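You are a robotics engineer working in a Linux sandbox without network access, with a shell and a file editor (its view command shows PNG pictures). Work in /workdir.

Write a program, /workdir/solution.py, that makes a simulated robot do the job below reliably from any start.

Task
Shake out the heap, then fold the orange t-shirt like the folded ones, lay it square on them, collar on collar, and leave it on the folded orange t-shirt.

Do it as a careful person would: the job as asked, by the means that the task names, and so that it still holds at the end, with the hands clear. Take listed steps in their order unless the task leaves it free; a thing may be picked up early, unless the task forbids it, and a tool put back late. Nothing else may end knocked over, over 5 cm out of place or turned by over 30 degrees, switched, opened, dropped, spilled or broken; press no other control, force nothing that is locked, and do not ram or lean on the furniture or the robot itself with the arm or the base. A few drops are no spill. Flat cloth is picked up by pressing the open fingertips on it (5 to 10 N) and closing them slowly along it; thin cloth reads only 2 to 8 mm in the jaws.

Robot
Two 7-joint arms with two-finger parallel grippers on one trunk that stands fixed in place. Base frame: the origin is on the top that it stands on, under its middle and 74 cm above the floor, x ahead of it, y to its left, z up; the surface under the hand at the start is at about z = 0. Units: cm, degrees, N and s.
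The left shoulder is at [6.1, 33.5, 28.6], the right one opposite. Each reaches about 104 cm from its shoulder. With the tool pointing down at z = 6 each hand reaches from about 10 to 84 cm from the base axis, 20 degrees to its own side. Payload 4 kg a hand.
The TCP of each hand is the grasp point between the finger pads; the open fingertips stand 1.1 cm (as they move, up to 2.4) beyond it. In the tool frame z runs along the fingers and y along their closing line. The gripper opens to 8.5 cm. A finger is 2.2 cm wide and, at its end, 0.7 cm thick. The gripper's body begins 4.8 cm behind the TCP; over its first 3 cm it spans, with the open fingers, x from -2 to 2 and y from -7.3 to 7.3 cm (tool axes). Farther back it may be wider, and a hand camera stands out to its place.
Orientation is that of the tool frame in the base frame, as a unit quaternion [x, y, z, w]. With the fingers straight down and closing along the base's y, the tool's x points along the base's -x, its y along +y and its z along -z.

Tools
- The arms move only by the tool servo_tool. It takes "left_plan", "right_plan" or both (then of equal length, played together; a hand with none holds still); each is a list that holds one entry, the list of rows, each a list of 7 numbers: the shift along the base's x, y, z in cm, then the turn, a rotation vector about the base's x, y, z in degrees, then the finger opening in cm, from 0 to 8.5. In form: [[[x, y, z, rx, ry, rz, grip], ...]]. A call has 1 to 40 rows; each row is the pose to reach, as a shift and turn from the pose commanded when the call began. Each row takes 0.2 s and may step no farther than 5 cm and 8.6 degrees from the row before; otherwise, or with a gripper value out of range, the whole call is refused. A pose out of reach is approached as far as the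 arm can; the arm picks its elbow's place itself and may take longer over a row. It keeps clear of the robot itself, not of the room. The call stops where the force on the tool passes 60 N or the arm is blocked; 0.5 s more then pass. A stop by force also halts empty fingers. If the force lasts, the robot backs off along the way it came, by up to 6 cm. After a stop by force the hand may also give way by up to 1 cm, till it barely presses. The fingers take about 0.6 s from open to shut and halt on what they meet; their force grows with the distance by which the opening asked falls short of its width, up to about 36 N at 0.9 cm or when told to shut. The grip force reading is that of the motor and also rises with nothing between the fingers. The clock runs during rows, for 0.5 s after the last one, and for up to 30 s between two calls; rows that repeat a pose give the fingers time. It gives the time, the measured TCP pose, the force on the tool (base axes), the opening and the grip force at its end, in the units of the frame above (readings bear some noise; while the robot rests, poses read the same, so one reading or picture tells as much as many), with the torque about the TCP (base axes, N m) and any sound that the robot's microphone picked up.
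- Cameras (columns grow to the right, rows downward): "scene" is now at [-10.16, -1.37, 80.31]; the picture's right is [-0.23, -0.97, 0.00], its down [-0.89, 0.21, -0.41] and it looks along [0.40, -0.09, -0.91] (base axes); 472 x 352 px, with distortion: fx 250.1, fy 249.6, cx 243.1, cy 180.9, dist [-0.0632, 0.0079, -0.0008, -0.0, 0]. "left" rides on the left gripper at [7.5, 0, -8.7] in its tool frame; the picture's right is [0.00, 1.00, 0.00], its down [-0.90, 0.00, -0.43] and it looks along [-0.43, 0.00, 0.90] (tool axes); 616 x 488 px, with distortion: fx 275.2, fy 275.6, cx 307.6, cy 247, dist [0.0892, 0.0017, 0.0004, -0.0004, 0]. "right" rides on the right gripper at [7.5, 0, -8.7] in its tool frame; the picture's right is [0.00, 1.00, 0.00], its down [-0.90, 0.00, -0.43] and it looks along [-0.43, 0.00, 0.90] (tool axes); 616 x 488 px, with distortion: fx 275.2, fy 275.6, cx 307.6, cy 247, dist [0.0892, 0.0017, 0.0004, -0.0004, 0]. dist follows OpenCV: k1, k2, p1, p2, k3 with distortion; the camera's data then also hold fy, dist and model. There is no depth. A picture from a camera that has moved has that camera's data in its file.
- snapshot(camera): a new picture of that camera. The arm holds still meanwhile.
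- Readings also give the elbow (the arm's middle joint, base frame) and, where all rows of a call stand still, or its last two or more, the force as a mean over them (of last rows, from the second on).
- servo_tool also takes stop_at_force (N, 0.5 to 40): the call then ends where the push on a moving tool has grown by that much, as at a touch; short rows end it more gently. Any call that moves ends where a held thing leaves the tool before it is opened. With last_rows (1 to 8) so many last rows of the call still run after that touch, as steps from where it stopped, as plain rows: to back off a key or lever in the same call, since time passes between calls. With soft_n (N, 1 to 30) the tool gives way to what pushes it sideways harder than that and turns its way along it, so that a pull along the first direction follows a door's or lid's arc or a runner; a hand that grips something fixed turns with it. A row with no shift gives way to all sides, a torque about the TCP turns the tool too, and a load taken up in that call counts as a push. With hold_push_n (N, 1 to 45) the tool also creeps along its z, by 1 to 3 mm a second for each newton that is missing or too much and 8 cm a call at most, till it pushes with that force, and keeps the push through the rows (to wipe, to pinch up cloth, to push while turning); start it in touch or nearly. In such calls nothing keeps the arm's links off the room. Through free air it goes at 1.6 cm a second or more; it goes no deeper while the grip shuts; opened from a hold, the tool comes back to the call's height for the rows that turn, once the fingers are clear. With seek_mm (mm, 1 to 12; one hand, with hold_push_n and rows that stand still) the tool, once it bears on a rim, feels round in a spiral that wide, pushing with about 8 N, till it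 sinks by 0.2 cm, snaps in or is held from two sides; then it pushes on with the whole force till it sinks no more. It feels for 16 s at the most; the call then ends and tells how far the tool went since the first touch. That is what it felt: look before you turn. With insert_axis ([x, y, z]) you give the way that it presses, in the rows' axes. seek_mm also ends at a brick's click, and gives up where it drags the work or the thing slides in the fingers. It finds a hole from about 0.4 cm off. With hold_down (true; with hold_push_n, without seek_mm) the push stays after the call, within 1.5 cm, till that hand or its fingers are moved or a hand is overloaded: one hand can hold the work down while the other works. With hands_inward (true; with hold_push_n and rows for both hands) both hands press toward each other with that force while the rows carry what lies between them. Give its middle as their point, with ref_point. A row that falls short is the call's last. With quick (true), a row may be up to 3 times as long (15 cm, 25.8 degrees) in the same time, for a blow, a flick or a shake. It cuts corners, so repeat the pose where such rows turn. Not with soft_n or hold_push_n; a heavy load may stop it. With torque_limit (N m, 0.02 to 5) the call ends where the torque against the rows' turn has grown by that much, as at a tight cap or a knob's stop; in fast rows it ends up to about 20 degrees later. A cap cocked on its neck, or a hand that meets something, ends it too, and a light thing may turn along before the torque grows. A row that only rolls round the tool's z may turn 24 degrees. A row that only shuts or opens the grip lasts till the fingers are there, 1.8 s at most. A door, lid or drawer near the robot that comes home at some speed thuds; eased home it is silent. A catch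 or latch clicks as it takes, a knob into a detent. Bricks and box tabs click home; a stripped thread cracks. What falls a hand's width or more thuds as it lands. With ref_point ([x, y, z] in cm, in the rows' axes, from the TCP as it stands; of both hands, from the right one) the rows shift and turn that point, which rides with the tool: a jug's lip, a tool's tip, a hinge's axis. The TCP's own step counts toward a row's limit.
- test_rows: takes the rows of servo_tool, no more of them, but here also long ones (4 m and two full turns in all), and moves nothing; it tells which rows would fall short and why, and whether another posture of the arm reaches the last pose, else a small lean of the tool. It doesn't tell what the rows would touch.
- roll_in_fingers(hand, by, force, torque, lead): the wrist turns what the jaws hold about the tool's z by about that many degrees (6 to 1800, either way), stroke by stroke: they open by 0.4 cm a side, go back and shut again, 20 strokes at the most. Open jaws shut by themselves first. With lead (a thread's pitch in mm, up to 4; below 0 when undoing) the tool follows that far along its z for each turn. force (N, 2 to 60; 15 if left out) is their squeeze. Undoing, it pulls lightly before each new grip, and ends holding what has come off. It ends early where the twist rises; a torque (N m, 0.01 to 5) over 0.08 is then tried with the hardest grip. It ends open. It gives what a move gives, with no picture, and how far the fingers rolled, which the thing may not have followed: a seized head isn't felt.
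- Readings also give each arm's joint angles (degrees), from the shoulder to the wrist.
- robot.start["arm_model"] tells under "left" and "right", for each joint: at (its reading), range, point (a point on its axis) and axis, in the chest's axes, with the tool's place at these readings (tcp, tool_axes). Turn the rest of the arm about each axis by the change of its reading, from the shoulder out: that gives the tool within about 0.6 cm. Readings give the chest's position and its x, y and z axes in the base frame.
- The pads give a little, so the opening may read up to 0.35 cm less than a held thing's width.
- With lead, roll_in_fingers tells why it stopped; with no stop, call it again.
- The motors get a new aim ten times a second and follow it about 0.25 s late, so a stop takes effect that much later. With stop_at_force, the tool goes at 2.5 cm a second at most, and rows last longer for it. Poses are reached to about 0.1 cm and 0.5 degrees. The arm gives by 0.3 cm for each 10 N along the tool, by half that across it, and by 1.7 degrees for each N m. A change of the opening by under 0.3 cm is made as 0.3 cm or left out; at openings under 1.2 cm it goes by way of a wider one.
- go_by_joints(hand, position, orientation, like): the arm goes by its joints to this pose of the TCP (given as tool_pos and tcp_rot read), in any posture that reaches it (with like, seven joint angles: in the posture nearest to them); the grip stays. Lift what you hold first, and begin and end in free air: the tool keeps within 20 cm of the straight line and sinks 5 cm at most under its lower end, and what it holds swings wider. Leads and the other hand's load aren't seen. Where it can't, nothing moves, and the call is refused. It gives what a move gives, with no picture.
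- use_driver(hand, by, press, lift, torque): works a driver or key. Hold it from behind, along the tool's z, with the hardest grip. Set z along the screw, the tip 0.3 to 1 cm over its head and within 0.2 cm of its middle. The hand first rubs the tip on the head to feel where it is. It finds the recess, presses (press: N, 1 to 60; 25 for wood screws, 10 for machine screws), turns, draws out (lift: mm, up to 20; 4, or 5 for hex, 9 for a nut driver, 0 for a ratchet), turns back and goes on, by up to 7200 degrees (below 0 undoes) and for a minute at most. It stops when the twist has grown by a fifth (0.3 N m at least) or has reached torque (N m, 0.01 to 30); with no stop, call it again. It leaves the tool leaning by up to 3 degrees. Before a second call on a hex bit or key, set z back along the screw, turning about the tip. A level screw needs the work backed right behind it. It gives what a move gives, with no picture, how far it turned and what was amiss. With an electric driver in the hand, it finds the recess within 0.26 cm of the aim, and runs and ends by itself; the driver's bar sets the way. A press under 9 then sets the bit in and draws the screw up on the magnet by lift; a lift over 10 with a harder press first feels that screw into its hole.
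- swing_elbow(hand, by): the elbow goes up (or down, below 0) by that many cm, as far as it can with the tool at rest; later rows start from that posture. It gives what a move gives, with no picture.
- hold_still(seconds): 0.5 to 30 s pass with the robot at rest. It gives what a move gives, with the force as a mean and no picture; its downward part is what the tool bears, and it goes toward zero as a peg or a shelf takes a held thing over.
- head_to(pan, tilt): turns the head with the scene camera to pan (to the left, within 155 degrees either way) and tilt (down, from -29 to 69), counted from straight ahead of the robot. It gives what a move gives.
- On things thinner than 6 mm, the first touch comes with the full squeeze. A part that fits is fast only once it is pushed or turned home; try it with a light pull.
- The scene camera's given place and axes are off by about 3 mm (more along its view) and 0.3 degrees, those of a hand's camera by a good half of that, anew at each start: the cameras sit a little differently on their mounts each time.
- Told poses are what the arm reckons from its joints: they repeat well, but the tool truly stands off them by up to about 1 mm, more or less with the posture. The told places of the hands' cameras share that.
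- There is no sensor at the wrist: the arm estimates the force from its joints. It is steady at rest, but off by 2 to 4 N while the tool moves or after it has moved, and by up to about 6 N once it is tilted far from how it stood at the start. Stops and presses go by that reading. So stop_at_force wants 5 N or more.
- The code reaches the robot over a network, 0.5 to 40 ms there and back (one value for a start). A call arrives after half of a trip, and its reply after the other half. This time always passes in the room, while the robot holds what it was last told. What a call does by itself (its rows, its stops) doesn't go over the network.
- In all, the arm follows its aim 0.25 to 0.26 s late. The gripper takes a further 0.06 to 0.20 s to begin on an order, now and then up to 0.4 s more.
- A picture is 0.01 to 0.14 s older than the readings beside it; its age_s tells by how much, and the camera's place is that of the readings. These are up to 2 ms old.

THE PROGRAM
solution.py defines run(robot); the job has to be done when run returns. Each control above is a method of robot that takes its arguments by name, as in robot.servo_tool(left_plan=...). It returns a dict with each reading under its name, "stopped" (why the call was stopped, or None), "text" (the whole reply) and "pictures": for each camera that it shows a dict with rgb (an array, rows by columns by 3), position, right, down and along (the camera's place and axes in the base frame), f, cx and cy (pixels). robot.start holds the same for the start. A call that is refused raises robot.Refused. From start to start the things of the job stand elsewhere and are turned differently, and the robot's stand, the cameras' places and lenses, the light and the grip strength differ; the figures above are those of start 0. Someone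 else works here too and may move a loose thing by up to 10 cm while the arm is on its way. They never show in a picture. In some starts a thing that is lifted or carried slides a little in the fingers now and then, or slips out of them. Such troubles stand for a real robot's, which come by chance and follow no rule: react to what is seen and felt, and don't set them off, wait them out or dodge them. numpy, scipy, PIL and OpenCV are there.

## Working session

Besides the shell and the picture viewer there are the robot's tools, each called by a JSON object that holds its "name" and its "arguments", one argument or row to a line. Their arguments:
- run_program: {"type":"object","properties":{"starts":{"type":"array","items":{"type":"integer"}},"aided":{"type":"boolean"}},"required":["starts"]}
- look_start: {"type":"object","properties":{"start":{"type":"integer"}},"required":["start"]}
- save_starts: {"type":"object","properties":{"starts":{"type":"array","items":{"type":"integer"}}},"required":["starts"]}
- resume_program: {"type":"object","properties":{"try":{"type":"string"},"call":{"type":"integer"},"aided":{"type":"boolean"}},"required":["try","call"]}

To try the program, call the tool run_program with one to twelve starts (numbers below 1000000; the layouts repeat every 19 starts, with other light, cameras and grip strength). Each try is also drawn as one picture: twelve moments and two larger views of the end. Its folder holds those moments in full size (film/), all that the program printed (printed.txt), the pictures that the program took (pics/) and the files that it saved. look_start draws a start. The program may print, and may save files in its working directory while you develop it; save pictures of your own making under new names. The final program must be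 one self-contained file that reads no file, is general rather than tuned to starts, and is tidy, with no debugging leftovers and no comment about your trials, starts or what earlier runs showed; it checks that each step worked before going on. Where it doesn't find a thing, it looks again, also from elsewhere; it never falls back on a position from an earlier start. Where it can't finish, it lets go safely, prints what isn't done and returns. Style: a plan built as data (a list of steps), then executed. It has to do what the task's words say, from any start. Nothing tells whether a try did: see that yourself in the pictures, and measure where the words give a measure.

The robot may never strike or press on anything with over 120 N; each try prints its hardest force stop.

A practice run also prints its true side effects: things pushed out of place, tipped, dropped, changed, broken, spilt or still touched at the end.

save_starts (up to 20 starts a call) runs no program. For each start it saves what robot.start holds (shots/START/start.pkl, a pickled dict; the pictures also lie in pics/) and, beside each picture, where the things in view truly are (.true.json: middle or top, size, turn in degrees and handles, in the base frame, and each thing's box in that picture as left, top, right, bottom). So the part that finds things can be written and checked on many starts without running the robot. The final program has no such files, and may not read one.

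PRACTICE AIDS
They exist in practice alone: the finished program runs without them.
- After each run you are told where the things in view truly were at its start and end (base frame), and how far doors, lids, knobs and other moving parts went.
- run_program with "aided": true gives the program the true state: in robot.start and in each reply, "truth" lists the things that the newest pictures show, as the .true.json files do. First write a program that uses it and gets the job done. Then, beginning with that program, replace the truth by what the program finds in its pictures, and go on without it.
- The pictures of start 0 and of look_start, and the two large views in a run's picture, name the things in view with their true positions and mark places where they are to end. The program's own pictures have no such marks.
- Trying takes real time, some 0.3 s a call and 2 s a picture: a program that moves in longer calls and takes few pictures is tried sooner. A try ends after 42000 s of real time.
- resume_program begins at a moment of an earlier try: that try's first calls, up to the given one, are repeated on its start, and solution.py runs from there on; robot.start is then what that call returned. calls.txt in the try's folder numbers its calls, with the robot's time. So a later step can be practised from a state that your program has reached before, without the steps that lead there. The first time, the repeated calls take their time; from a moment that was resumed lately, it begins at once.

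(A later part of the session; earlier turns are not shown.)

```bash
cd /workdir; python3 - <<'E'
import cv2,numpy as np
a=cv2.imread('runs/023_start21/film.png');b=cv2.imread('runs/023_start22/film.png');print(a.shape)
def c(im,x0,y0,w,h,W=760):
    return cv2.resize(im[y0:y0+h,x0:x0+w],(W,int(W*h/w)),interpolation=cv2.INTER_CUBIC)
r1=np.hstack([c(a,850,605,230,230),c(a,270,820,140,140)])
r2=np.hstack([c(b,850,610,230,230),c(b,380,850,140,140)])
cv2.imwrite('pics/a.png',np.vstack([r1,r2]))
E
```

```text
(1000, 1280, 3)
```

View /workdir/pics/a.png

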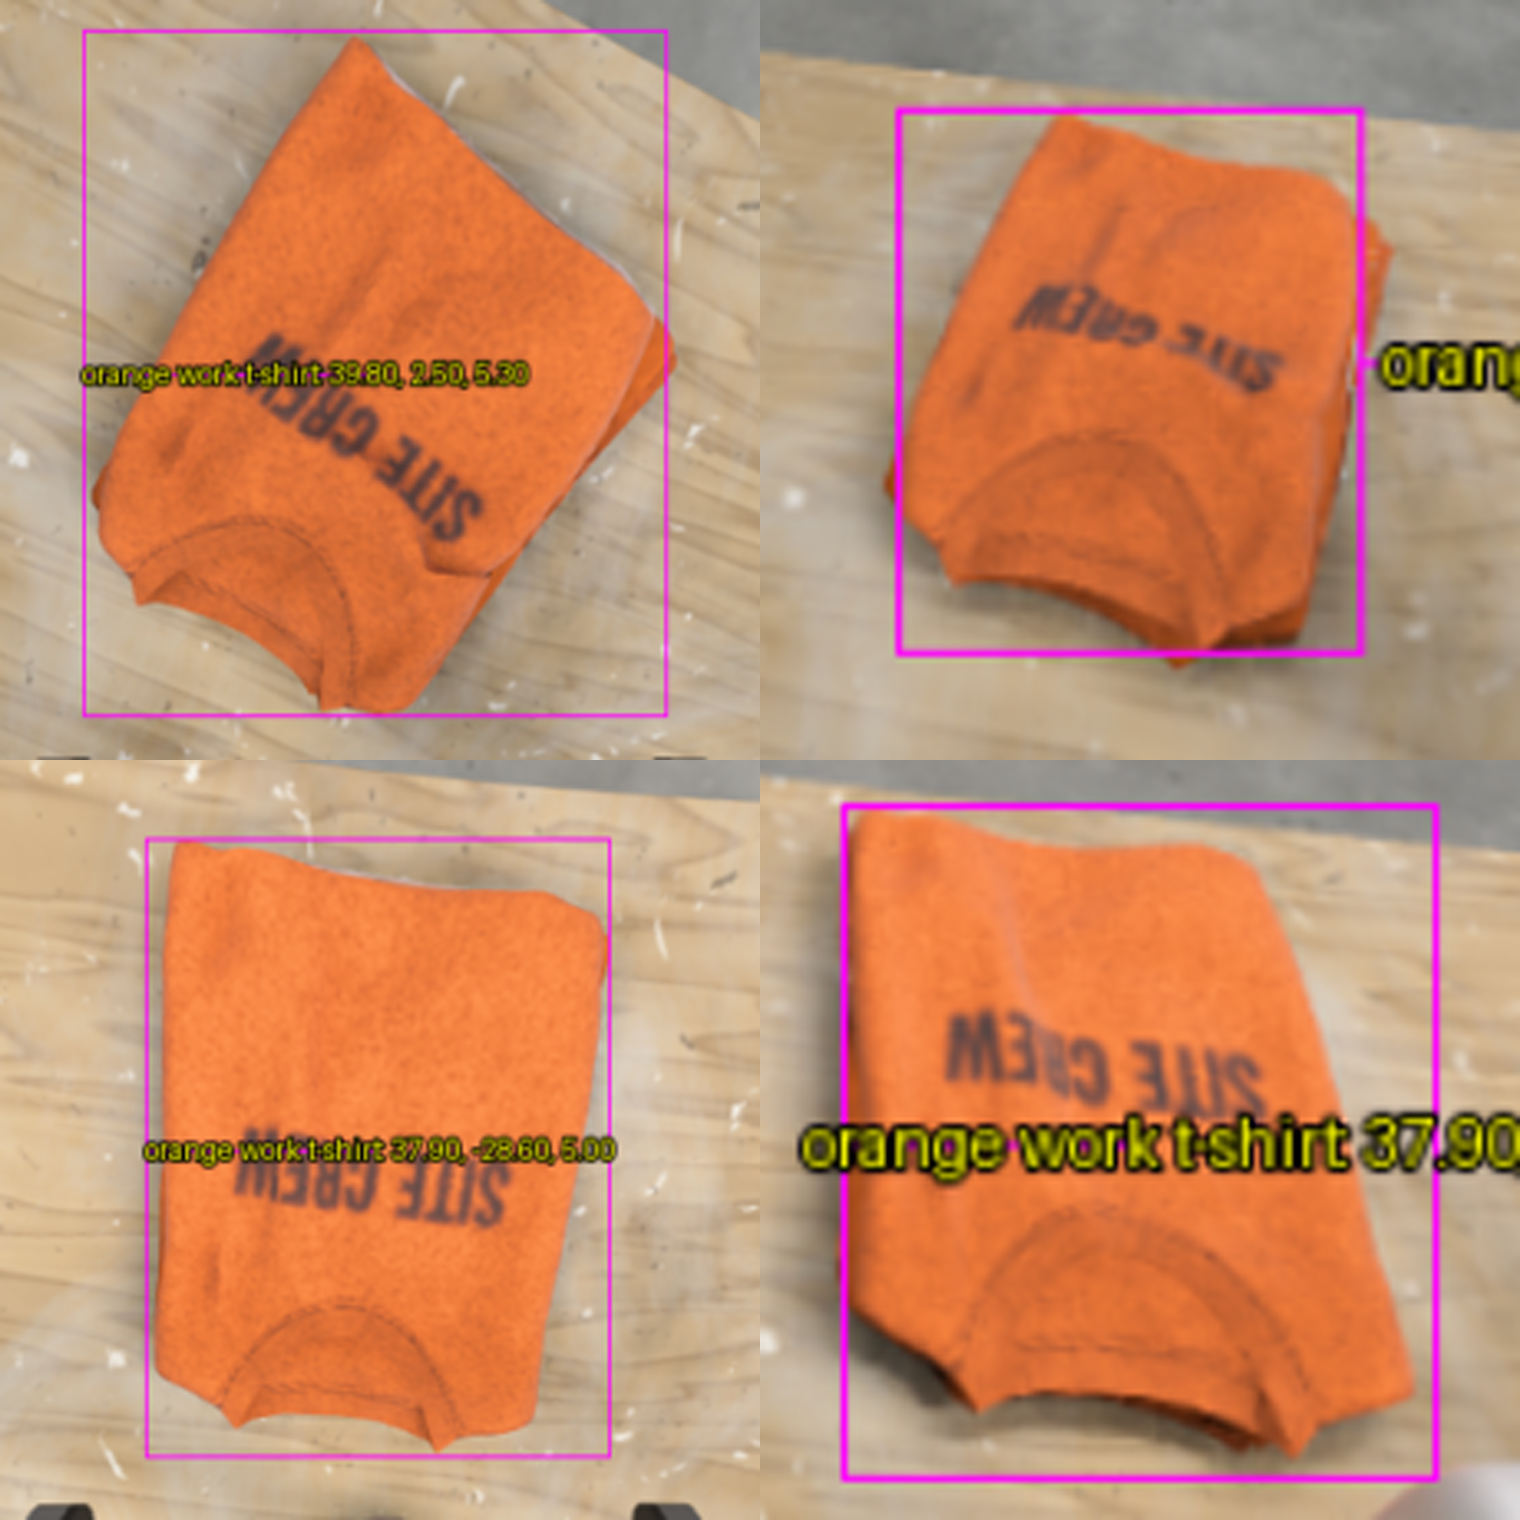

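```bash
cd /workdir; python3 - <<'E'
import cv2,numpy as np
a=cv2.imread('runs/023_start21/film.png');b=cv2.imread('runs/023_start22/film.png')
def c(im,x0,y0,w,h,W=760):
    return cv2.resize(im[y0:y0+h,x0:x0+w],(W,int(W*h/w)),interpolation=cv2.INTER_CUBIC)
r1=np.hstack([c(a,1005,290,160,100),c(a,55,490,160,100)])
r2=np.hstack([c(a,440,495,160,100),c(b,430,500,160,100)])
r3=np.hstack([c(a,715,220,190,119),c(b,715,200,200,125)[:476]])
cv2.imwrite('pics/a.png',np.vstack([r1,r2,r3[:, :1520]]))
E
cat runs/023_start21/calls.txt | tail -32 | tr '\n' ';'
```

```text
33 59.4 s servo_tool;34 63.9 s servo_tool;35 63.9 s snapshot;36 65.0 s servo_tool;37 65.1 s snapshot;38 66.2 s servo_tool;39 66.2 s snapshot;40 70.3 s servo_tool;41 76.1 s servo_tool;42 78.4 s servo_tool;43 83.4 s go_by_joints;44 86.7 s go_by_joints;45 86.7 s snapshot;46 86.8 s snapshot;47 88.5 s servo_tool;48 94.7 s servo_tool;49 104.0 s servo_tool;50 107.6 s servo_tool;51 113.8 s go_by_joints;52 121.2 s go_by_joints;53 121.2 s snapshot;54 121.3 s snapshot;55 125.1 s servo_tool;56 126.4 s servo_tool;57 132.3 s servo_tool;58 136.6 s servo_tool;59 138.7 s hold_still;60 142.6 s servo_tool;61 145.7 s servo_tool;62 148.8 s servo_tool;63 152.2 s go_by_joints;64 152.2 s snapshot;Traceback (most recent call last):
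  File "<stdin>", line 7, in <module>
    return _nx.concatenate(arrs, 1, dtype=dtype, casting=casting)
           ~~~~~~~~~~~~~~~^^^^^^^^^^^^^^^^^^^^^^^^^^^^^^^^^^^^^^^
ValueError: all the input array dimensions except for the concatenation axis must match exactly, but along dimension 0, the array at index 0 has size 476 and the array at index 1 has size 475
```

View /workdir/pics/a.png

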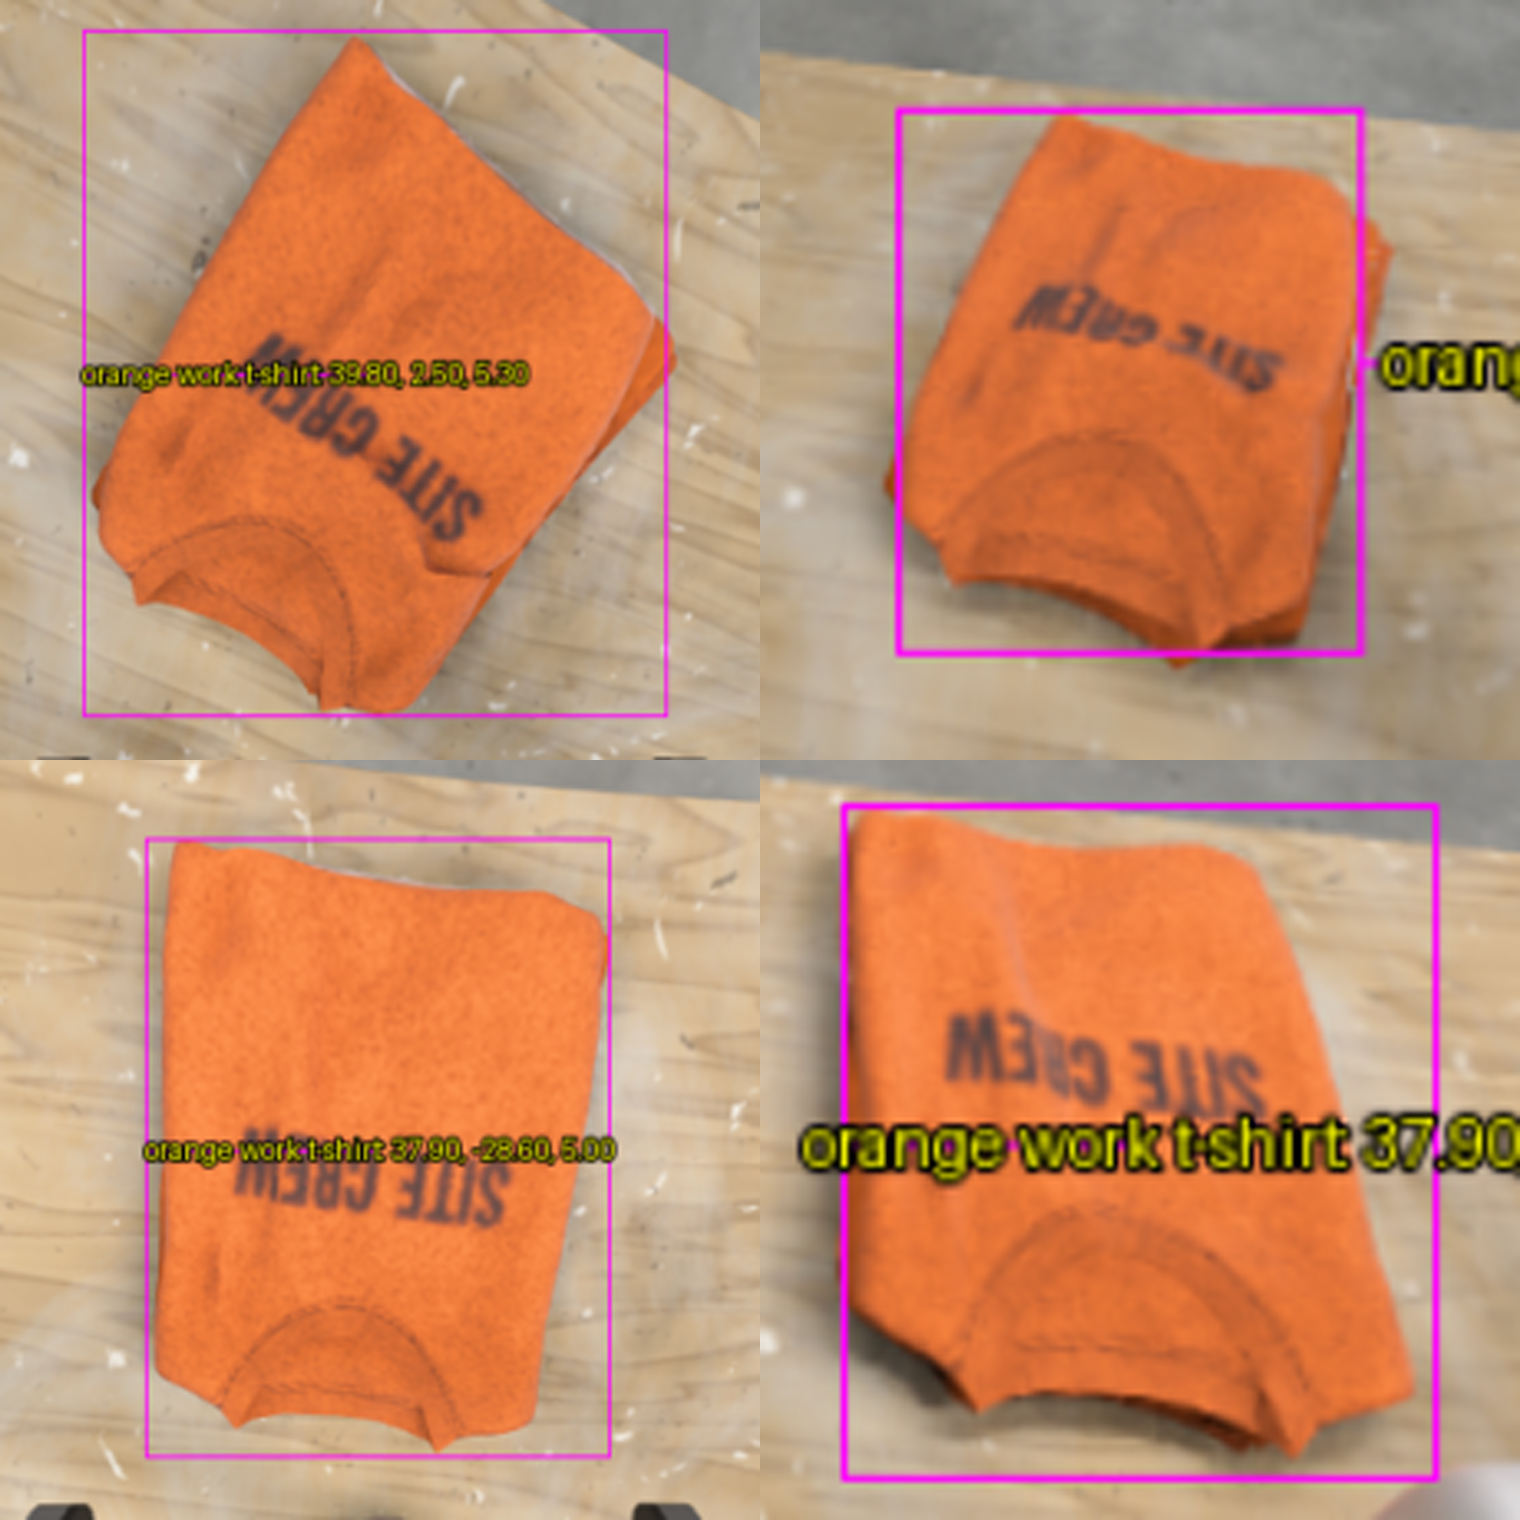

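```bash
cd /workdir; python3 - <<'E'
import cv2,numpy as np
a=cv2.imread('runs/023_start21/film.png');b=cv2.imread('runs/023_start22/film.png')
def c(im,x0,y0,w,h):
    return cv2.resize(im[y0:y0+h,x0:x0+w],(640,400),interpolation=cv2.INTER_CUBIC)
r1=np.hstack([c(a,1005,290,160,100),c(a,55,490,160,100)])
r2=np.hstack([c(a,440,495,160,100),c(b,430,500,160,100)])
r3=np.hstack([c(a,715,210,192,120),c(b,715,200,200,125)])
cv2.imwrite('pics/a.png',np.vstack([r1,r2,r3]))
E
```

```text
(no output)
```

View /workdir/pics/a.png

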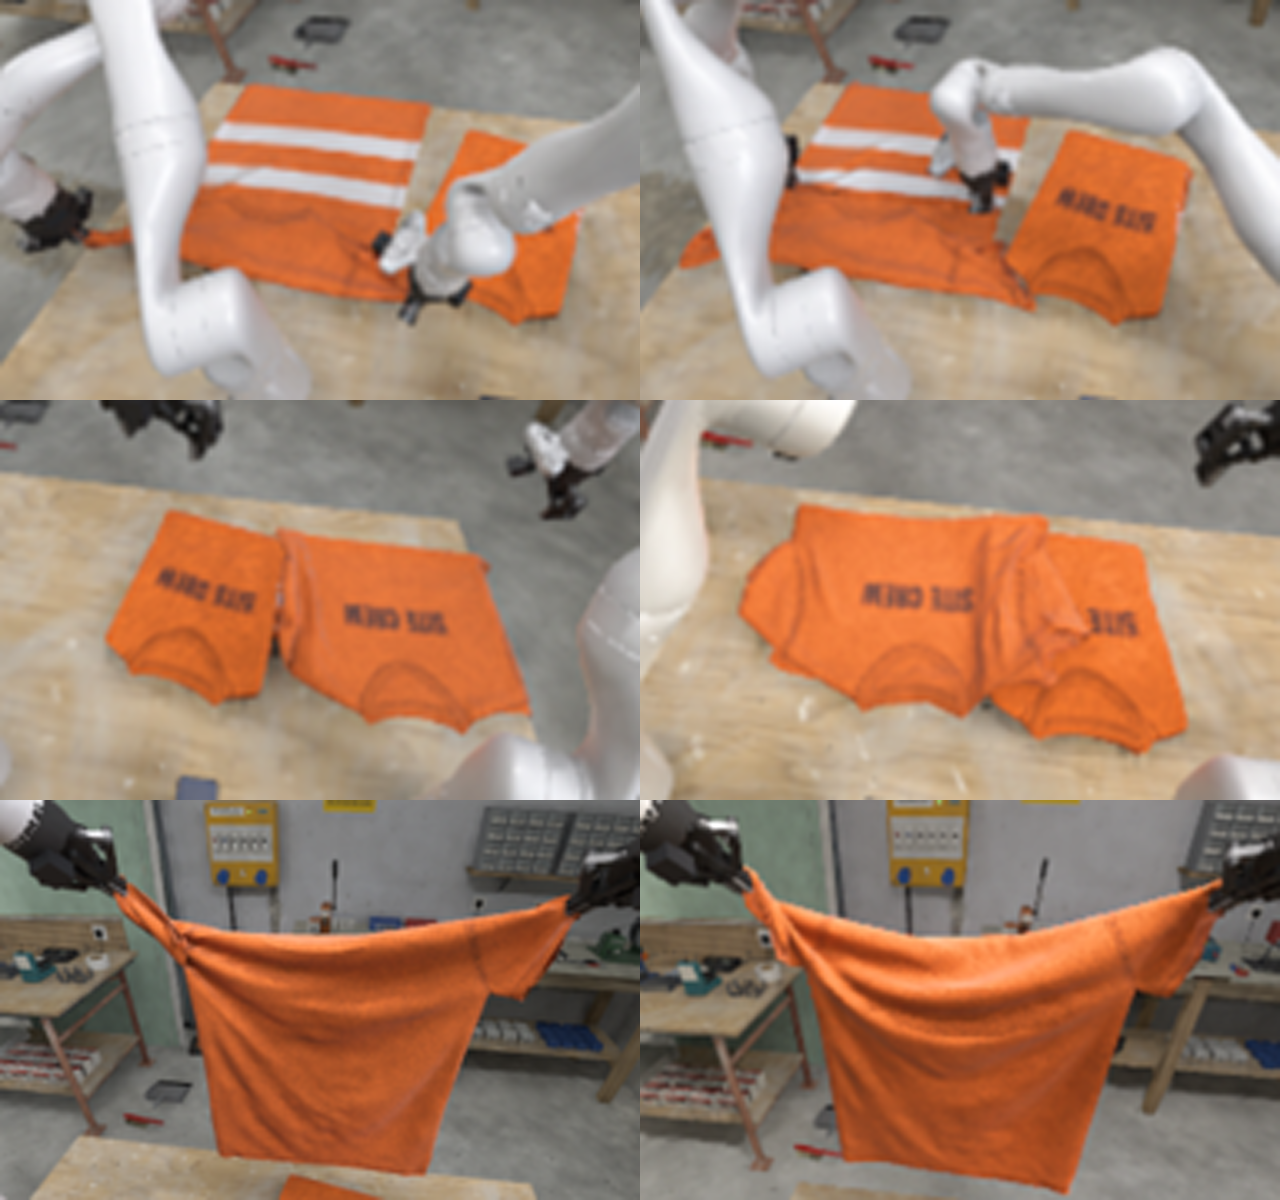

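```bash
cd /workdir; for r in runs/01[1-9]* runs/02*; do echo "$r: $(grep '^T ' $r/printed.txt | awk '{print $NF}' | uniq | tr '\n' ' ' | cut -c1-200)"; done; cat shots/3/pics/000_scene.true.json | python3 -m json.tool | tr -d ' \n' | cut -c1-2500; echo; grep -h "top_z" runs/*/printed.txt | cut -c1-400 | head
```

```text
runs/011_start14: 
runs/011_start4: 
runs/012_start23: 
runs/012_start32: 
runs/013_start20: 
runs/013_start35: 
runs/014_start35: 
runs/015_start35: 
runs/016_start19: 
runs/016_start30: 
runs/017_start25: 
runs/017_start49: 
runs/018_start49: 
runs/019_start25: 
runs/020_start25: 
runs/021_start26: 
runs/021_start27: 
runs/022_start27: 
runs/022_start28: 
runs/023_start21: 
runs/023_start22: 
{"time_s":0.0,"things":[{"name":"pile","top":[36.6,-28.1,3.5],"size":[28.0,36.0],"yaw":87.0},{"name":"orangeworkt-shirt","centre":[29.0,29.3,4.4],"corners":[[15.7,38.4,0.7],[19.8,19.9,0.9],[35.2,21.7,6.2],[37.6,36.8,0.3]],"top_z":14.5,"own_corners":[[29.9,38.7,0.4],[30.7,27.9,0.2],[17.8,39.6,1.2],[36.1,34.9,0.1]],"lies_open":0.12,"neck":[23.8,19.0,0.4],"box":[130,164,193,230]},{"name":"foldedoranget-shirt","centre":[36.9,-28.2,2.9],"size":[28.6,37.2,2.0],"yaw":88.0,"tilt":0,"foot_top_z":[2.0,3.9],"box":[278,137,359,220]},{"name":"foldedoranget-shirt","centre":[36.4,-28.3,0.9],"size":[28.6,37.2,2.0],"yaw":86.0,"tilt":0,"foot_top_z":[-0.4,2.2],"box":[280,143,356,221]}]}

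[{'name': 'pile', 'top': [38.8, -40.0, 3.5], 'size': [28.0, 36.0], 'yaw': 101.0}, {'name': 'orange work t-shirt', 'centre': [32.5, 23.4, 4.4], 'corners': [[38.5, 33.2, 0.3], [17.1, 28.0, 0.7], [26.7, 11.6, 0.9], [40.8, 18.1, 6.2]], 'top_z': 14.5, 'own_corners': [[30.6, 32.6, 0.4], [34.6, 22.6, 0.2], [18.8, 29.8, 1.2], [37.6, 30.9, 0.1]], 'lies_open': 0.12, 'neck': [30.8, 12.0, 0.4]}, {'name': 'fol
   truth {'name': 'orange work t-shirt', 'centre': [32.5, 23.4, 4.4], 'corners': [[38.5, 33.2, 0.3], [17.1, 28.0, 0.7], [26.7, 11.6, 0.9], [40.8, 18.1, 6.2]], 'top_z': 14.5, 'own_corners': [[30.6, 32.6, 0.4], [34.6, 22.6, 0.2], [18.8, 29.8, 1.2], [37.6, 30.9, 0.1]], 'lies_open': 0.12, 'neck': [30.8, 12.0, 0.4]}
   truth {'name': 'orange work t-shirt', 'centre': [32.5, 23.4, 4.4], 'corners': [[38.5, 33.2, 0.3], [17.1, 28.0, 0.7], [26.7, 11.6, 0.9], [40.8, 18.1, 6.2]], 'top_z': 14.5, 'own_corners': [[30.6, 32.6, 0.4], [34.6, 22.6, 0.2], [18.8, 29.8, 1.2], [37.6, 30.9, 0.1]], 'lies_open': 0.12, 'neck': [30.8, 12.0, 0.4]}
   truth {'name': 'orange work t-shirt', 'centre': [32.5, 23.4, 4.4], 'corners': [[38.5, 33.2, 0.3], [17.1, 28.0, 0.7], [26.7, 11.6, 0.9], [40.8, 18.1, 6.2]], 'top_z': 14.5, 'own_corners': [[30.6, 32.6, 0.4], [34.6, 22.6, 0.2], [18.8, 29.8, 1.2], [37.6, 30.9, 0.1]], 'lies_open': 0.12, 'neck': [30.8, 12.0, 0.4]}
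   truth {'name': 'orange work t-shirt', 'centre': [32.5, 23.4, 4.4], 'corners': [[38.5, 33.2, 0.3], [17.1, 28.0, 0.7], [26.7, 11.6, 0.9], [40.8, 18.1, 6.2]], 'top_z': 14.5, 'own_corners': [[30.6, 32.6, 0.4], [34.6, 22.6, 0.2], [18.8, 29.8, 1.2], [37.6, 30.9, 0.1]], 'lies_open': 0.12, 'neck': [30.8, 12.0, 0.4]}
   truth {'name': 'orange work t-shirt', 'centre': [32.9, 23.5, 3.9], 'corners': [[38.2, 33.7, 4.6], [17.0, 27.8, 0.7], [26.7, 11.6, 1.0], [42.6, 19.9, 6.0]], 'top_z': 13.4, 'own_corners': [[30.6, 32.6, 0.4], [34.6, 22.6, 0.2], [18.7, 29.6, 1.2], [37.6, 30.9, 0.1]], 'lies_open': 0.12, 'neck': [30.8, 12.0, 0.4]}
   truth {'name': 'orange work t-shirt', 'centre': [33.1, 23.4, 3.7], 'corners': [[39.2, 32.8, 4.9], [17.0, 27.6, 0.7], [26.7, 11.6, 0.9], [42.1, 18.9, 4.0]], 'top_z': 12.1, 'own_corners': [[30.6, 32.6, 0.3], [34.6, 22.6, 0.2], [18.6, 29.4, 1.3], [37.6, 30.9, 0.1]], 'lies_open': 0.12, 'neck': [30.7, 12.0, 0.4]}
   truth {'name': 'orange work t-shirt', 'centre': [39.1, 19.7, 35.0], 'corners': [[26.1, 25.4, 29.0], [25.1, 20.7, 24.7], [41.8, 10.1, 21.2], [52.6, 23.9, 22.8]], 'top_z': 55.7, 'own_corners': [[37.9, 23.8, 25.8], [28.3, 18.2, 19.9], [39.8, 13.0, 15.9], [41.4, 26.0, 17.8]], 'lies_open': 0.1, 'neck': [47.3, 14.3, 22.9]}
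   truth {'name': 'orange work t-shirt', 'centre': [39.1, 19.7, 35.0], 'corners': [[26.1, 25.4, 29.0], [25.1, 20.7, 24.7], [41.8, 10.1, 21.2], [52.6, 23.9, 22.8]], 'top_z': 55.7, 'own_corners': [[37.9, 23.8, 25.8], [28.3, 18.2, 19.9], [39.8, 13.0, 15.9], [41.4, 26.0, 17.8]], 'lies_open': 0.1, 'neck': [47.3, 14.3, 22.9]}
   truth {'name': 'orange work t-shirt', 'centre': [39.1, 19.7, 35.0], 'corners': [[26.1, 25.4, 29.0], [25.1, 20.7, 24.7], [41.8, 10.1, 21.2], [52.6, 23.9, 22.8]], 'top_z': 55.7, 'own_corners': [[37.9, 23.8, 25.8], [28.3, 18.2, 19.9], [39.8, 13.0, 15.9], [41.4, 26.0, 17.8]], 'lies_open': 0.1, 'neck': [47.3, 14.3, 22.9]}
```

```bash
cd /workdir; grep -n "T \[\[" runs/011_start14/printed.txt runs/012_start23/printed.txt runs/013_start35/printed.txt runs/014_start35/printed.txt runs/015_start35/printed.txt | cut -c1-230 | head -70
```

```text
runs/011_start14/printed.txt:8:[32s sim ] snap scene  T [[26.7, 39.2, 0.4], [30.1, 28.9, 0.2], [14.8, 37.1, 1.2], [33.7, 37.1, 0.1]] [25.6, 18.6, 0.4] 0.12
runs/011_start14/printed.txt:13:[36s sim ] snap right  T [[26.7, 39.2, 0.4], [30.1, 28.9, 0.2], [14.8, 37.1, 1.2], [33.7, 37.1, 0.1]] [25.6, 18.6, 0.4] 0.12
runs/011_start14/printed.txt:16:[40s sim ] snap left  T [[26.7, 39.2, 0.4], [30.1, 28.9, 0.2], [14.8, 37.1, 1.2], [33.7, 37.1, 0.1]] [25.6, 18.6, 0.4] 0.12
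runs/011_start14/printed.txt:17:[41s sim ] snap right  T [[26.7, 39.2, 0.4], [30.1, 28.9, 0.2], [14.8, 37.1, 1.2], [33.7, 37.1, 0.1]] [25.6, 18.6, 0.4] 0.12
runs/011_start14/printed.txt:18:[43s sim ] snap scene  T [[26.7, 39.2, 0.4], [30.1, 28.9, 0.2], [14.8, 37.1, 1.2], [33.7, 37.1, 0.1]] [25.6, 18.6, 0.4] 0.12
runs/011_start14/printed.txt:22:[48s sim ] snap left  T [[26.7, 39.2, 0.4], [30.1, 28.9, 0.2], [14.8, 37.1, 1.2], [33.7, 37.1, 0.1]] [25.6, 18.6, 0.4] 0.12
runs/011_start14/printed.txt:27:[53s sim ] snap left  T [[26.7, 39.2, 0.4], [30.1, 28.9, 0.2], [14.8, 37.1, 1.2], [33.7, 37.1, 0.1]] [25.6, 18.6, 0.4] 0.12
runs/011_start14/printed.txt:40:[376s sim ] snap right  T [[48.2, 14.8, 21.7], [42.6, 3.0, 44.0], [44.2, 7.4, 95.6], [43.8, 3.7, 31.7]] [40.4, 10.9, 66.6] 0.07
runs/011_start14/printed.txt:41:[378s sim ] snap scene  T [[48.4, 14.7, 21.7], [42.5, 3.0, 44.0], [44.2, 7.4, 95.6], [43.7, 3.7, 31.7]] [40.4, 10.9, 66.6] 0.07
runs/011_start14/printed.txt:46:[427s sim ] snap right  T [[49.7, 13.5, 21.6], [42.2, 2.6, 44.1], [44.2, 7.4, 95.6], [43.4, 3.2, 31.8]] [40.1, 10.5, 66.6] 0.07
runs/011_start14/printed.txt:47:[429s sim ] snap scene  T [[49.6, 13.4, 21.6], [42.2, 2.6, 44.1], [44.2, 7.4, 95.6], [43.4, 3.2, 31.8]] [40.1, 10.5, 66.6] 0.07
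runs/011_start14/printed.txt:56:[676s sim ] snap scene  T [[52.9, -30.9, 72.5], [52.4, -2.5, 38.8], [51.4, 39.2, 72.2], [51.4, -6.2, 25.6]] [52.8, 27.3, 42.8] 0.18
runs/011_start14/printed.txt:61:[707s sim ] snap scene  T [[53.0, -33.5, 72.5], [51.2, -1.9, 41.8], [51.5, 41.7, 72.2], [51.4, -6.2, 27.8]] [52.9, 27.7, 43.7] 0.16
runs/011_start14/printed.txt:71:[982s sim ] snap right  T [[18.3, -28.4, 0.2], [38.0, 1.9, 1.4], [19.2, 45.7, 7.8], [48.6, -3.4, 0.1]] [38.3, 31.0, 0.2] 0.48
runs/011_start14/printed.txt:83:[1362s sim ] snap scene  T [[51.5, -18.6, 17.4], [49.2, 28.1, 19.4], [51.5, 33.1, 72.3], [52.1, -24.8, 72.5]] [59.6, 6.0, 56.6] 0.18
runs/011_start14/printed.txt:88:[1393s sim ] snap scene  T [[51.3, -18.7, 18.1], [50.5, 27.9, 20.1], [51.5, 35.2, 72.4], [52.2, -27.1, 72.5]] [56.8, 6.1, 58.8] 0.14
runs/011_start14/printed.txt:93:[1421s sim ] snap scene  T [[51.4, -18.7, 18.3], [50.8, 27.8, 20.3], [51.5, 35.8, 72.4], [52.2, -27.7, 72.5]] [56.4, 6.1, 59.6] 0.12
runs/011_start14/printed.txt:101:[1519s sim ] snap scene  T [[48.5, -18.6, 18.5], [51.3, 27.8, 20.3], [51.5, 35.9, 72.3], [52.2, -27.7, 72.6]] [56.0, 5.9, 59.1] 0.14
runs/011_start14/printed.txt:110:[1667s sim ] snap scene  T [[72.9, -16.8, 0.8], [72.4, 32.1, 0.1], [23.2, 41.9, 1.3], [24.0, -24.9, 1.6]] [36.1, 9.3, 0.6] 0.75
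runs/011_start14/printed.txt:111:[1668s sim ] snap left  T [[72.9, -16.8, 0.8], [72.4, 32.1, 0.1], [23.2, 41.9, 1.3], [24.0, -24.9, 1.6]] [36.1, 9.3, 0.6] 0.75
runs/011_start14/printed.txt:113:[1669s sim ] snap right  T [[72.9, -16.8, 0.8], [72.4, 32.1, 0.1], [23.2, 41.9, 1.3], [24.0, -24.9, 1.6]] [36.1, 9.3, 0.6] 0.75
runs/011_start14/printed.txt:130:[1936s sim ] snap scene  T [[25.4, -30.4, 0.7], [25.9, 7.9, 0.1], [34.2, 16.0, 0.1], [29.6, -37.6, 6.7]] [18.0, -10.9, 0.2] 0.49
runs/011_start14/printed.txt:131:[1936s sim ] snap left  T [[25.4, -30.4, 0.7], [25.9, 7.9, 0.1], [34.2, 16.0, 0.1], [29.6, -37.6, 6.7]] [18.0, -10.9, 0.2] 0.49
runs/011_start14/printed.txt:151:[2288s sim ] snap scene  T [[32.6, -18.4, 20.2], [34.1, -20.5, 48.2], [42.0, -17.4, 38.5], [42.8, -20.1, 10.2]] [28.7, -23.8, 45.0] 0.07
runs/011_start14/printed.txt:155:[2444s sim ] snap scene  T [[35.0, -36.4, 4.1], [35.2, -30.5, 4.8], [44.6, -40.8, 4.9], [42.7, -26.2, 4.0]] [30.3, -36.4, 4.1] 0.27
runs/011_start14/printed.txt:163:[2591s sim ] snap right  T [[35.0, -36.5, 4.1], [35.2, -30.7, 4.9], [44.6, -40.9, 4.9], [42.7, -26.2, 4.0]] [30.3, -36.5, 4.1] 0.27
runs/011_start14/printed.txt:164:[2592s sim ] snap scene  T [[35.0, -36.5, 4.1], [35.2, -30.7, 4.9], [44.6, -40.9, 4.9], [42.7, -26.2, 4.0]] [30.3, -36.5, 4.1] 0.27
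runs/012_start23/printed.txt:9:[45s sim ] snap scene  T [[30.5, 75.7, 0.4], [30.6, 64.9, 0.2], [18.5, 77.4, 1.2], [36.5, 71.6, 0.1]] [23.2, 56.5, 0.4] 0.12
runs/012_start23/printed.txt:14:[54s sim ] snap right  T [[30.5, 75.7, 0.4], [30.6, 64.9, 0.2], [18.5, 77.4, 1.2], [36.5, 71.6, 0.1]] [23.2, 56.5, 0.4] 0.12
runs/012_start23/printed.txt:17:[59s sim ] snap left  T [[30.5, 75.7, 0.4], [30.6, 64.9, 0.2], [18.5, 77.4, 1.2], [36.5, 71.6, 0.1]] [23.2, 56.5, 0.4] 0.12
runs/012_start23/printed.txt:18:[60s sim ] snap right  T [[30.5, 75.7, 0.4], [30.6, 64.9, 0.2], [18.5, 77.4, 1.2], [36.5, 71.6, 0.1]] [23.2, 56.5, 0.4] 0.12
runs/012_start23/printed.txt:19:[63s sim ] snap scene  T [[30.5, 75.7, 0.4], [30.6, 64.9, 0.2], [18.5, 77.4, 1.2], [36.5, 71.6, 0.1]] [23.2, 56.5, 0.4] 0.12
runs/012_start23/printed.txt:23:[71s sim ] snap left  T [[30.5, 75.7, 0.4], [30.6, 64.9, 0.2], [18.5, 77.4, 1.2], [36.5, 71.6, 0.1]] [23.2, 56.5, 0.4] 0.12
runs/012_start23/printed.txt:28:[75s sim ] snap left  T [[30.5, 75.7, 0.4], [30.6, 64.9, 0.2], [18.5, 77.4, 1.2], [36.5, 71.6, 0.1]] [23.2, 56.5, 0.4] 0.12
runs/012_start23/printed.txt:41:[345s sim ] snap right  T [[55.9, 32.2, 16.5], [50.3, 37.4, 39.1], [50.7, 37.0, 96.9], [53.0, 44.2, 28.4]] [59.4, 34.7, 62.8] 0.07
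runs/012_start23/printed.txt:42:[347s sim ] snap scene  T [[55.8, 32.1, 16.5], [50.2, 37.4, 39.1], [50.7, 36.9, 96.9], [52.9, 44.2, 28.4]] [59.4, 34.7, 62.8] 0.07
runs/012_start23/printed.txt:47:[395s sim ] snap right  T [[53.3, 32.6, 16.4], [50.7, 39.5, 39.1], [50.7, 37.0, 96.9], [58.8, 42.4, 28.5]] [56.2, 31.0, 63.0] 0.07
runs/012_start23/printed.txt:51:[455s sim ] snap right  T [[53.6, 32.4, 16.4], [50.4, 39.1, 39.1], [50.7, 37.0, 96.9], [57.3, 43.6, 28.5]] [57.3, 31.8, 62.9] 0.07
runs/012_start23/printed.txt:52:[457s sim ] snap scene  T [[53.5, 32.4, 16.4], [50.4, 39.1, 39.1], [50.7, 37.0, 96.9], [57.4, 43.5, 28.5]] [57.3, 31.8, 62.9] 0.07
runs/012_start23/printed.txt:61:[717s sim ] snap scene  T [[49.8, -34.4, 74.8], [50.6, -3.7, 39.2], [51.2, 42.7, 74.0], [48.7, -8.1, 27.0]] [52.0, 25.8, 42.4] 0.15
runs/012_start23/printed.txt:72:[1186s sim ] snap right  T [[11.0, 11.4, 0.6], [37.5, 43.5, 0.6], [18.3, 91.4, 8.6], [47.9, 37.3, 0.1]] [36.2, 71.7, 0.2] 0.5
runs/012_start23/printed.txt:84:[1632s sim ] snap scene  T [[52.9, -20.9, 17.7], [47.4, 26.1, 17.9], [51.5, 34.5, 74.1], [52.6, -26.3, 72.5]] [59.1, 6.2, 56.2] 0.19
runs/012_start23/printed.txt:89:[1694s sim ] snap scene  T [[53.1, -20.7, 18.3], [48.0, 26.2, 18.7], [51.4, 36.5, 74.1], [52.7, -28.2, 72.4]] [56.7, 6.2, 58.2] 0.16
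runs/012_start23/printed.txt:98:[1833s sim ] snap scene  T [[54.5, -20.8, 18.3], [51.4, 26.3, 18.5], [51.4, 36.4, 74.0], [52.7, -28.3, 72.4]] [57.2, 6.1, 58.2] 0.16
runs/012_start23/printed.txt:113:[2228s sim ] snap scene  T [[70.1, 27.1, 0.4], [63.1, 74.7, 0.1], [16.3, 85.2, 1.5], [23.4, 19.5, 1.8]] [33.3, 54.3, 0.6] 0.73
runs/012_start23/printed.txt:114:[2229s sim ] snap left  T [[70.1, 27.1, 0.4], [63.1, 74.7, 0.1], [16.3, 85.2, 1.5], [23.4, 19.5, 1.8]] [33.3, 54.3, 0.6] 0.73
runs/012_start23/printed.txt:116:[2230s sim ] snap right  T [[70.1, 27.1, 0.4], [63.1, 74.7, 0.1], [16.3, 85.2, 1.5], [23.4, 19.5, 1.8]] [33.3, 54.3, 0.6] 0.73
runs/012_start23/printed.txt:143:[2701s sim ] snap scene  T [[25.0, -50.0, -1.4], [30.0, -6.2, 0.2], [32.9, -4.1, 4.3], [35.8, -50.8, -10.5]] [22.1, -26.1, 0.2] 0.47
runs/012_start23/printed.txt:144:[2703s sim ] snap left  T [[25.0, -50.0, -1.4], [30.0, -6.2, 0.2], [32.9, -4.1, 4.3], [35.8, -50.8, -10.5]] [22.1, -26.1, 0.2] 0.47
runs/012_start23/printed.txt:146:[2704s sim ] snap right  T [[25.0, -50.0, -1.4], [30.0, -6.2, 0.2], [32.9, -4.1, 4.3], [35.8, -50.8, -10.5]] [22.1, -26.1, 0.2] 0.47
runs/012_start23/printed.txt:162:[2931s sim ] snap scene  T [[34.9, 32.7, 18.8], [33.5, 28.3, 50.0], [41.4, 30.2, 39.1], [45.3, 29.1, 9.9]] [29.1, 26.3, 44.1] 0.08
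runs/012_start23/printed.txt:166:[3074s sim ] snap scene  T [[31.9, 12.8, 4.1], [31.9, 16.9, 4.9], [39.5, 4.1, 5.4], [43.2, 19.6, 4.0]] [27.4, 10.7, 4.1] 0.25
runs/012_start23/printed.txt:177:[3210s sim ] snap right  T [[31.9, 12.8, 4.1], [31.9, 16.3, 4.8], [39.5, 4.0, 5.3], [43.2, 19.6, 4.1]] [27.2, 10.3, 4.1] 0.26
runs/012_start23/printed.txt:178:[3210s sim ] snap scene  T [[31.9, 12.8, 4.1], [31.9, 16.3, 4.8], [39.5, 4.0, 5.3], [43.2, 19.6, 4.1]] [27.2, 10.3, 4.1] 0.26
runs/013_start35/printed.txt:9:[39s sim ] snap scene  T [[16.1, 70.0, 0.4], [15.0, 59.2, 0.2], [4.4, 72.9, 1.2], [21.6, 65.2, 0.1]] [6.7, 51.6, 0.4] 0.12
runs/013_start35/printed.txt:14:[46s sim ] snap right  T [[16.1, 70.0, 0.4], [15.0, 59.2, 0.2], [4.4, 72.9, 1.2], [21.6, 65.2, 0.1]] [6.7, 51.6, 0.4] 0.12
runs/013_start35/printed.txt:17:[50s sim ] snap left  T [[16.1, 70.0, 0.4], [15.0, 59.2, 0.2], [4.4, 72.9, 1.2], [21.6, 65.2, 0.1]] [6.7, 51.6, 0.4] 0.12
runs/013_start35/printed.txt:18:[51s sim ] snap right  T [[16.1, 70.0, 0.4], [15.0, 59.2, 0.2], [4.4, 72.9, 1.2], [21.6, 65.2, 0.1]] [6.7, 51.6, 0.4] 0.12
runs/013_start35/printed.txt:19:[52s sim ] snap scene  T [[16.1, 70.0, 0.4], [15.0, 59.2, 0.2], [4.4, 72.9, 1.2], [21.6, 65.2, 0.1]] [6.7, 51.6, 0.4] 0.12
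runs/013_start35/printed.txt:23:[58s sim ] snap left  T [[16.1, 70.0, 0.4], [15.0, 59.2, 0.2], [4.4, 72.9, 1.2], [21.6, 65.2, 0.1]] [6.7, 51.6, 0.4] 0.12
runs/013_start35/printed.txt:28:[65s sim ] snap left  T [[16.1, 70.0, 0.4], [15.0, 59.2, 0.2], [4.4, 72.9, 1.2], [21.6, 65.2, 0.1]] [6.7, 51.6, 0.4] 0.12
runs/013_start35/printed.txt:41:[319s sim ] snap right  T [[46.6, 26.3, 15.7], [54.3, 28.5, 38.3], [51.5, 30.0, 96.6], [56.4, 34.3, 27.8]] [57.1, 24.7, 62.6] 0.06
runs/013_start35/printed.txt:42:[320s sim ] snap scene  T [[46.5, 26.4, 15.7], [54.3, 28.5, 38.3], [51.5, 30.0, 96.6], [56.5, 34.2, 27.8]] [57.0, 24.6, 62.6] 0.07
runs/013_start35/printed.txt:47:[340s sim ] snap right  T [[44.1, 29.7, 15.7], [52.4, 28.0, 38.2], [51.5, 30.0, 96.6], [56.7, 32.2, 27.7]] [54.9, 23.2, 62.8] 0.07
runs/013_start35/printed.txt:51:[379s sim ] snap right  T [[44.2, 29.3, 15.7], [53.1, 28.1, 38.2], [51.5, 30.0, 96.6], [56.9, 32.8, 27.8]] [55.7, 23.4, 62.7] 0.07
runs/013_start35/printed.txt:52:[381s sim ] snap scene  T [[44.3, 29.3, 15.7], [53.1, 28.1, 38.2], [51.5, 30.0, 96.6], [56.9, 32.8, 27.8]] [55.7, 23.5, 62.7] 0.07
runs/013_start35/printed.txt:61:[533s sim ] snap scene  T [[50.1, -34.6, 75.3], [51.6, -4.3, 41.0], [51.8, 42.3, 73.3], [50.1, -7.3, 26.1]] [51.6, 26.4, 42.1] 0.15
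runs/013_start35/printed.txt:72:[789s sim ] snap right  T [[11.9, 5.8, 4.1], [34.9, 37.2, 1.4], [18.6, 85.6, 8.7], [46.1, 33.0, 0.1]] [34.3, 67.4, 0.2] 0.45
runs/013_start35/printed.txt:84:[1021s sim ] snap scene  T [[45.1, -20.3, 17.9], [48.6, 27.0, 17.3], [51.8, 33.9, 73.5], [51.9, -25.4, 71.5]] [57.3, 6.7, 55.9] 0.18
runs/013_start35/printed.txt:89:[1050s sim ] snap scene  T [[48.8, -20.5, 18.0], [48.6, 27.2, 18.2], [51.8, 35.6, 73.5], [51.9, -27.0, 71.5]] [55.7, 6.5, 57.9] 0.15
```

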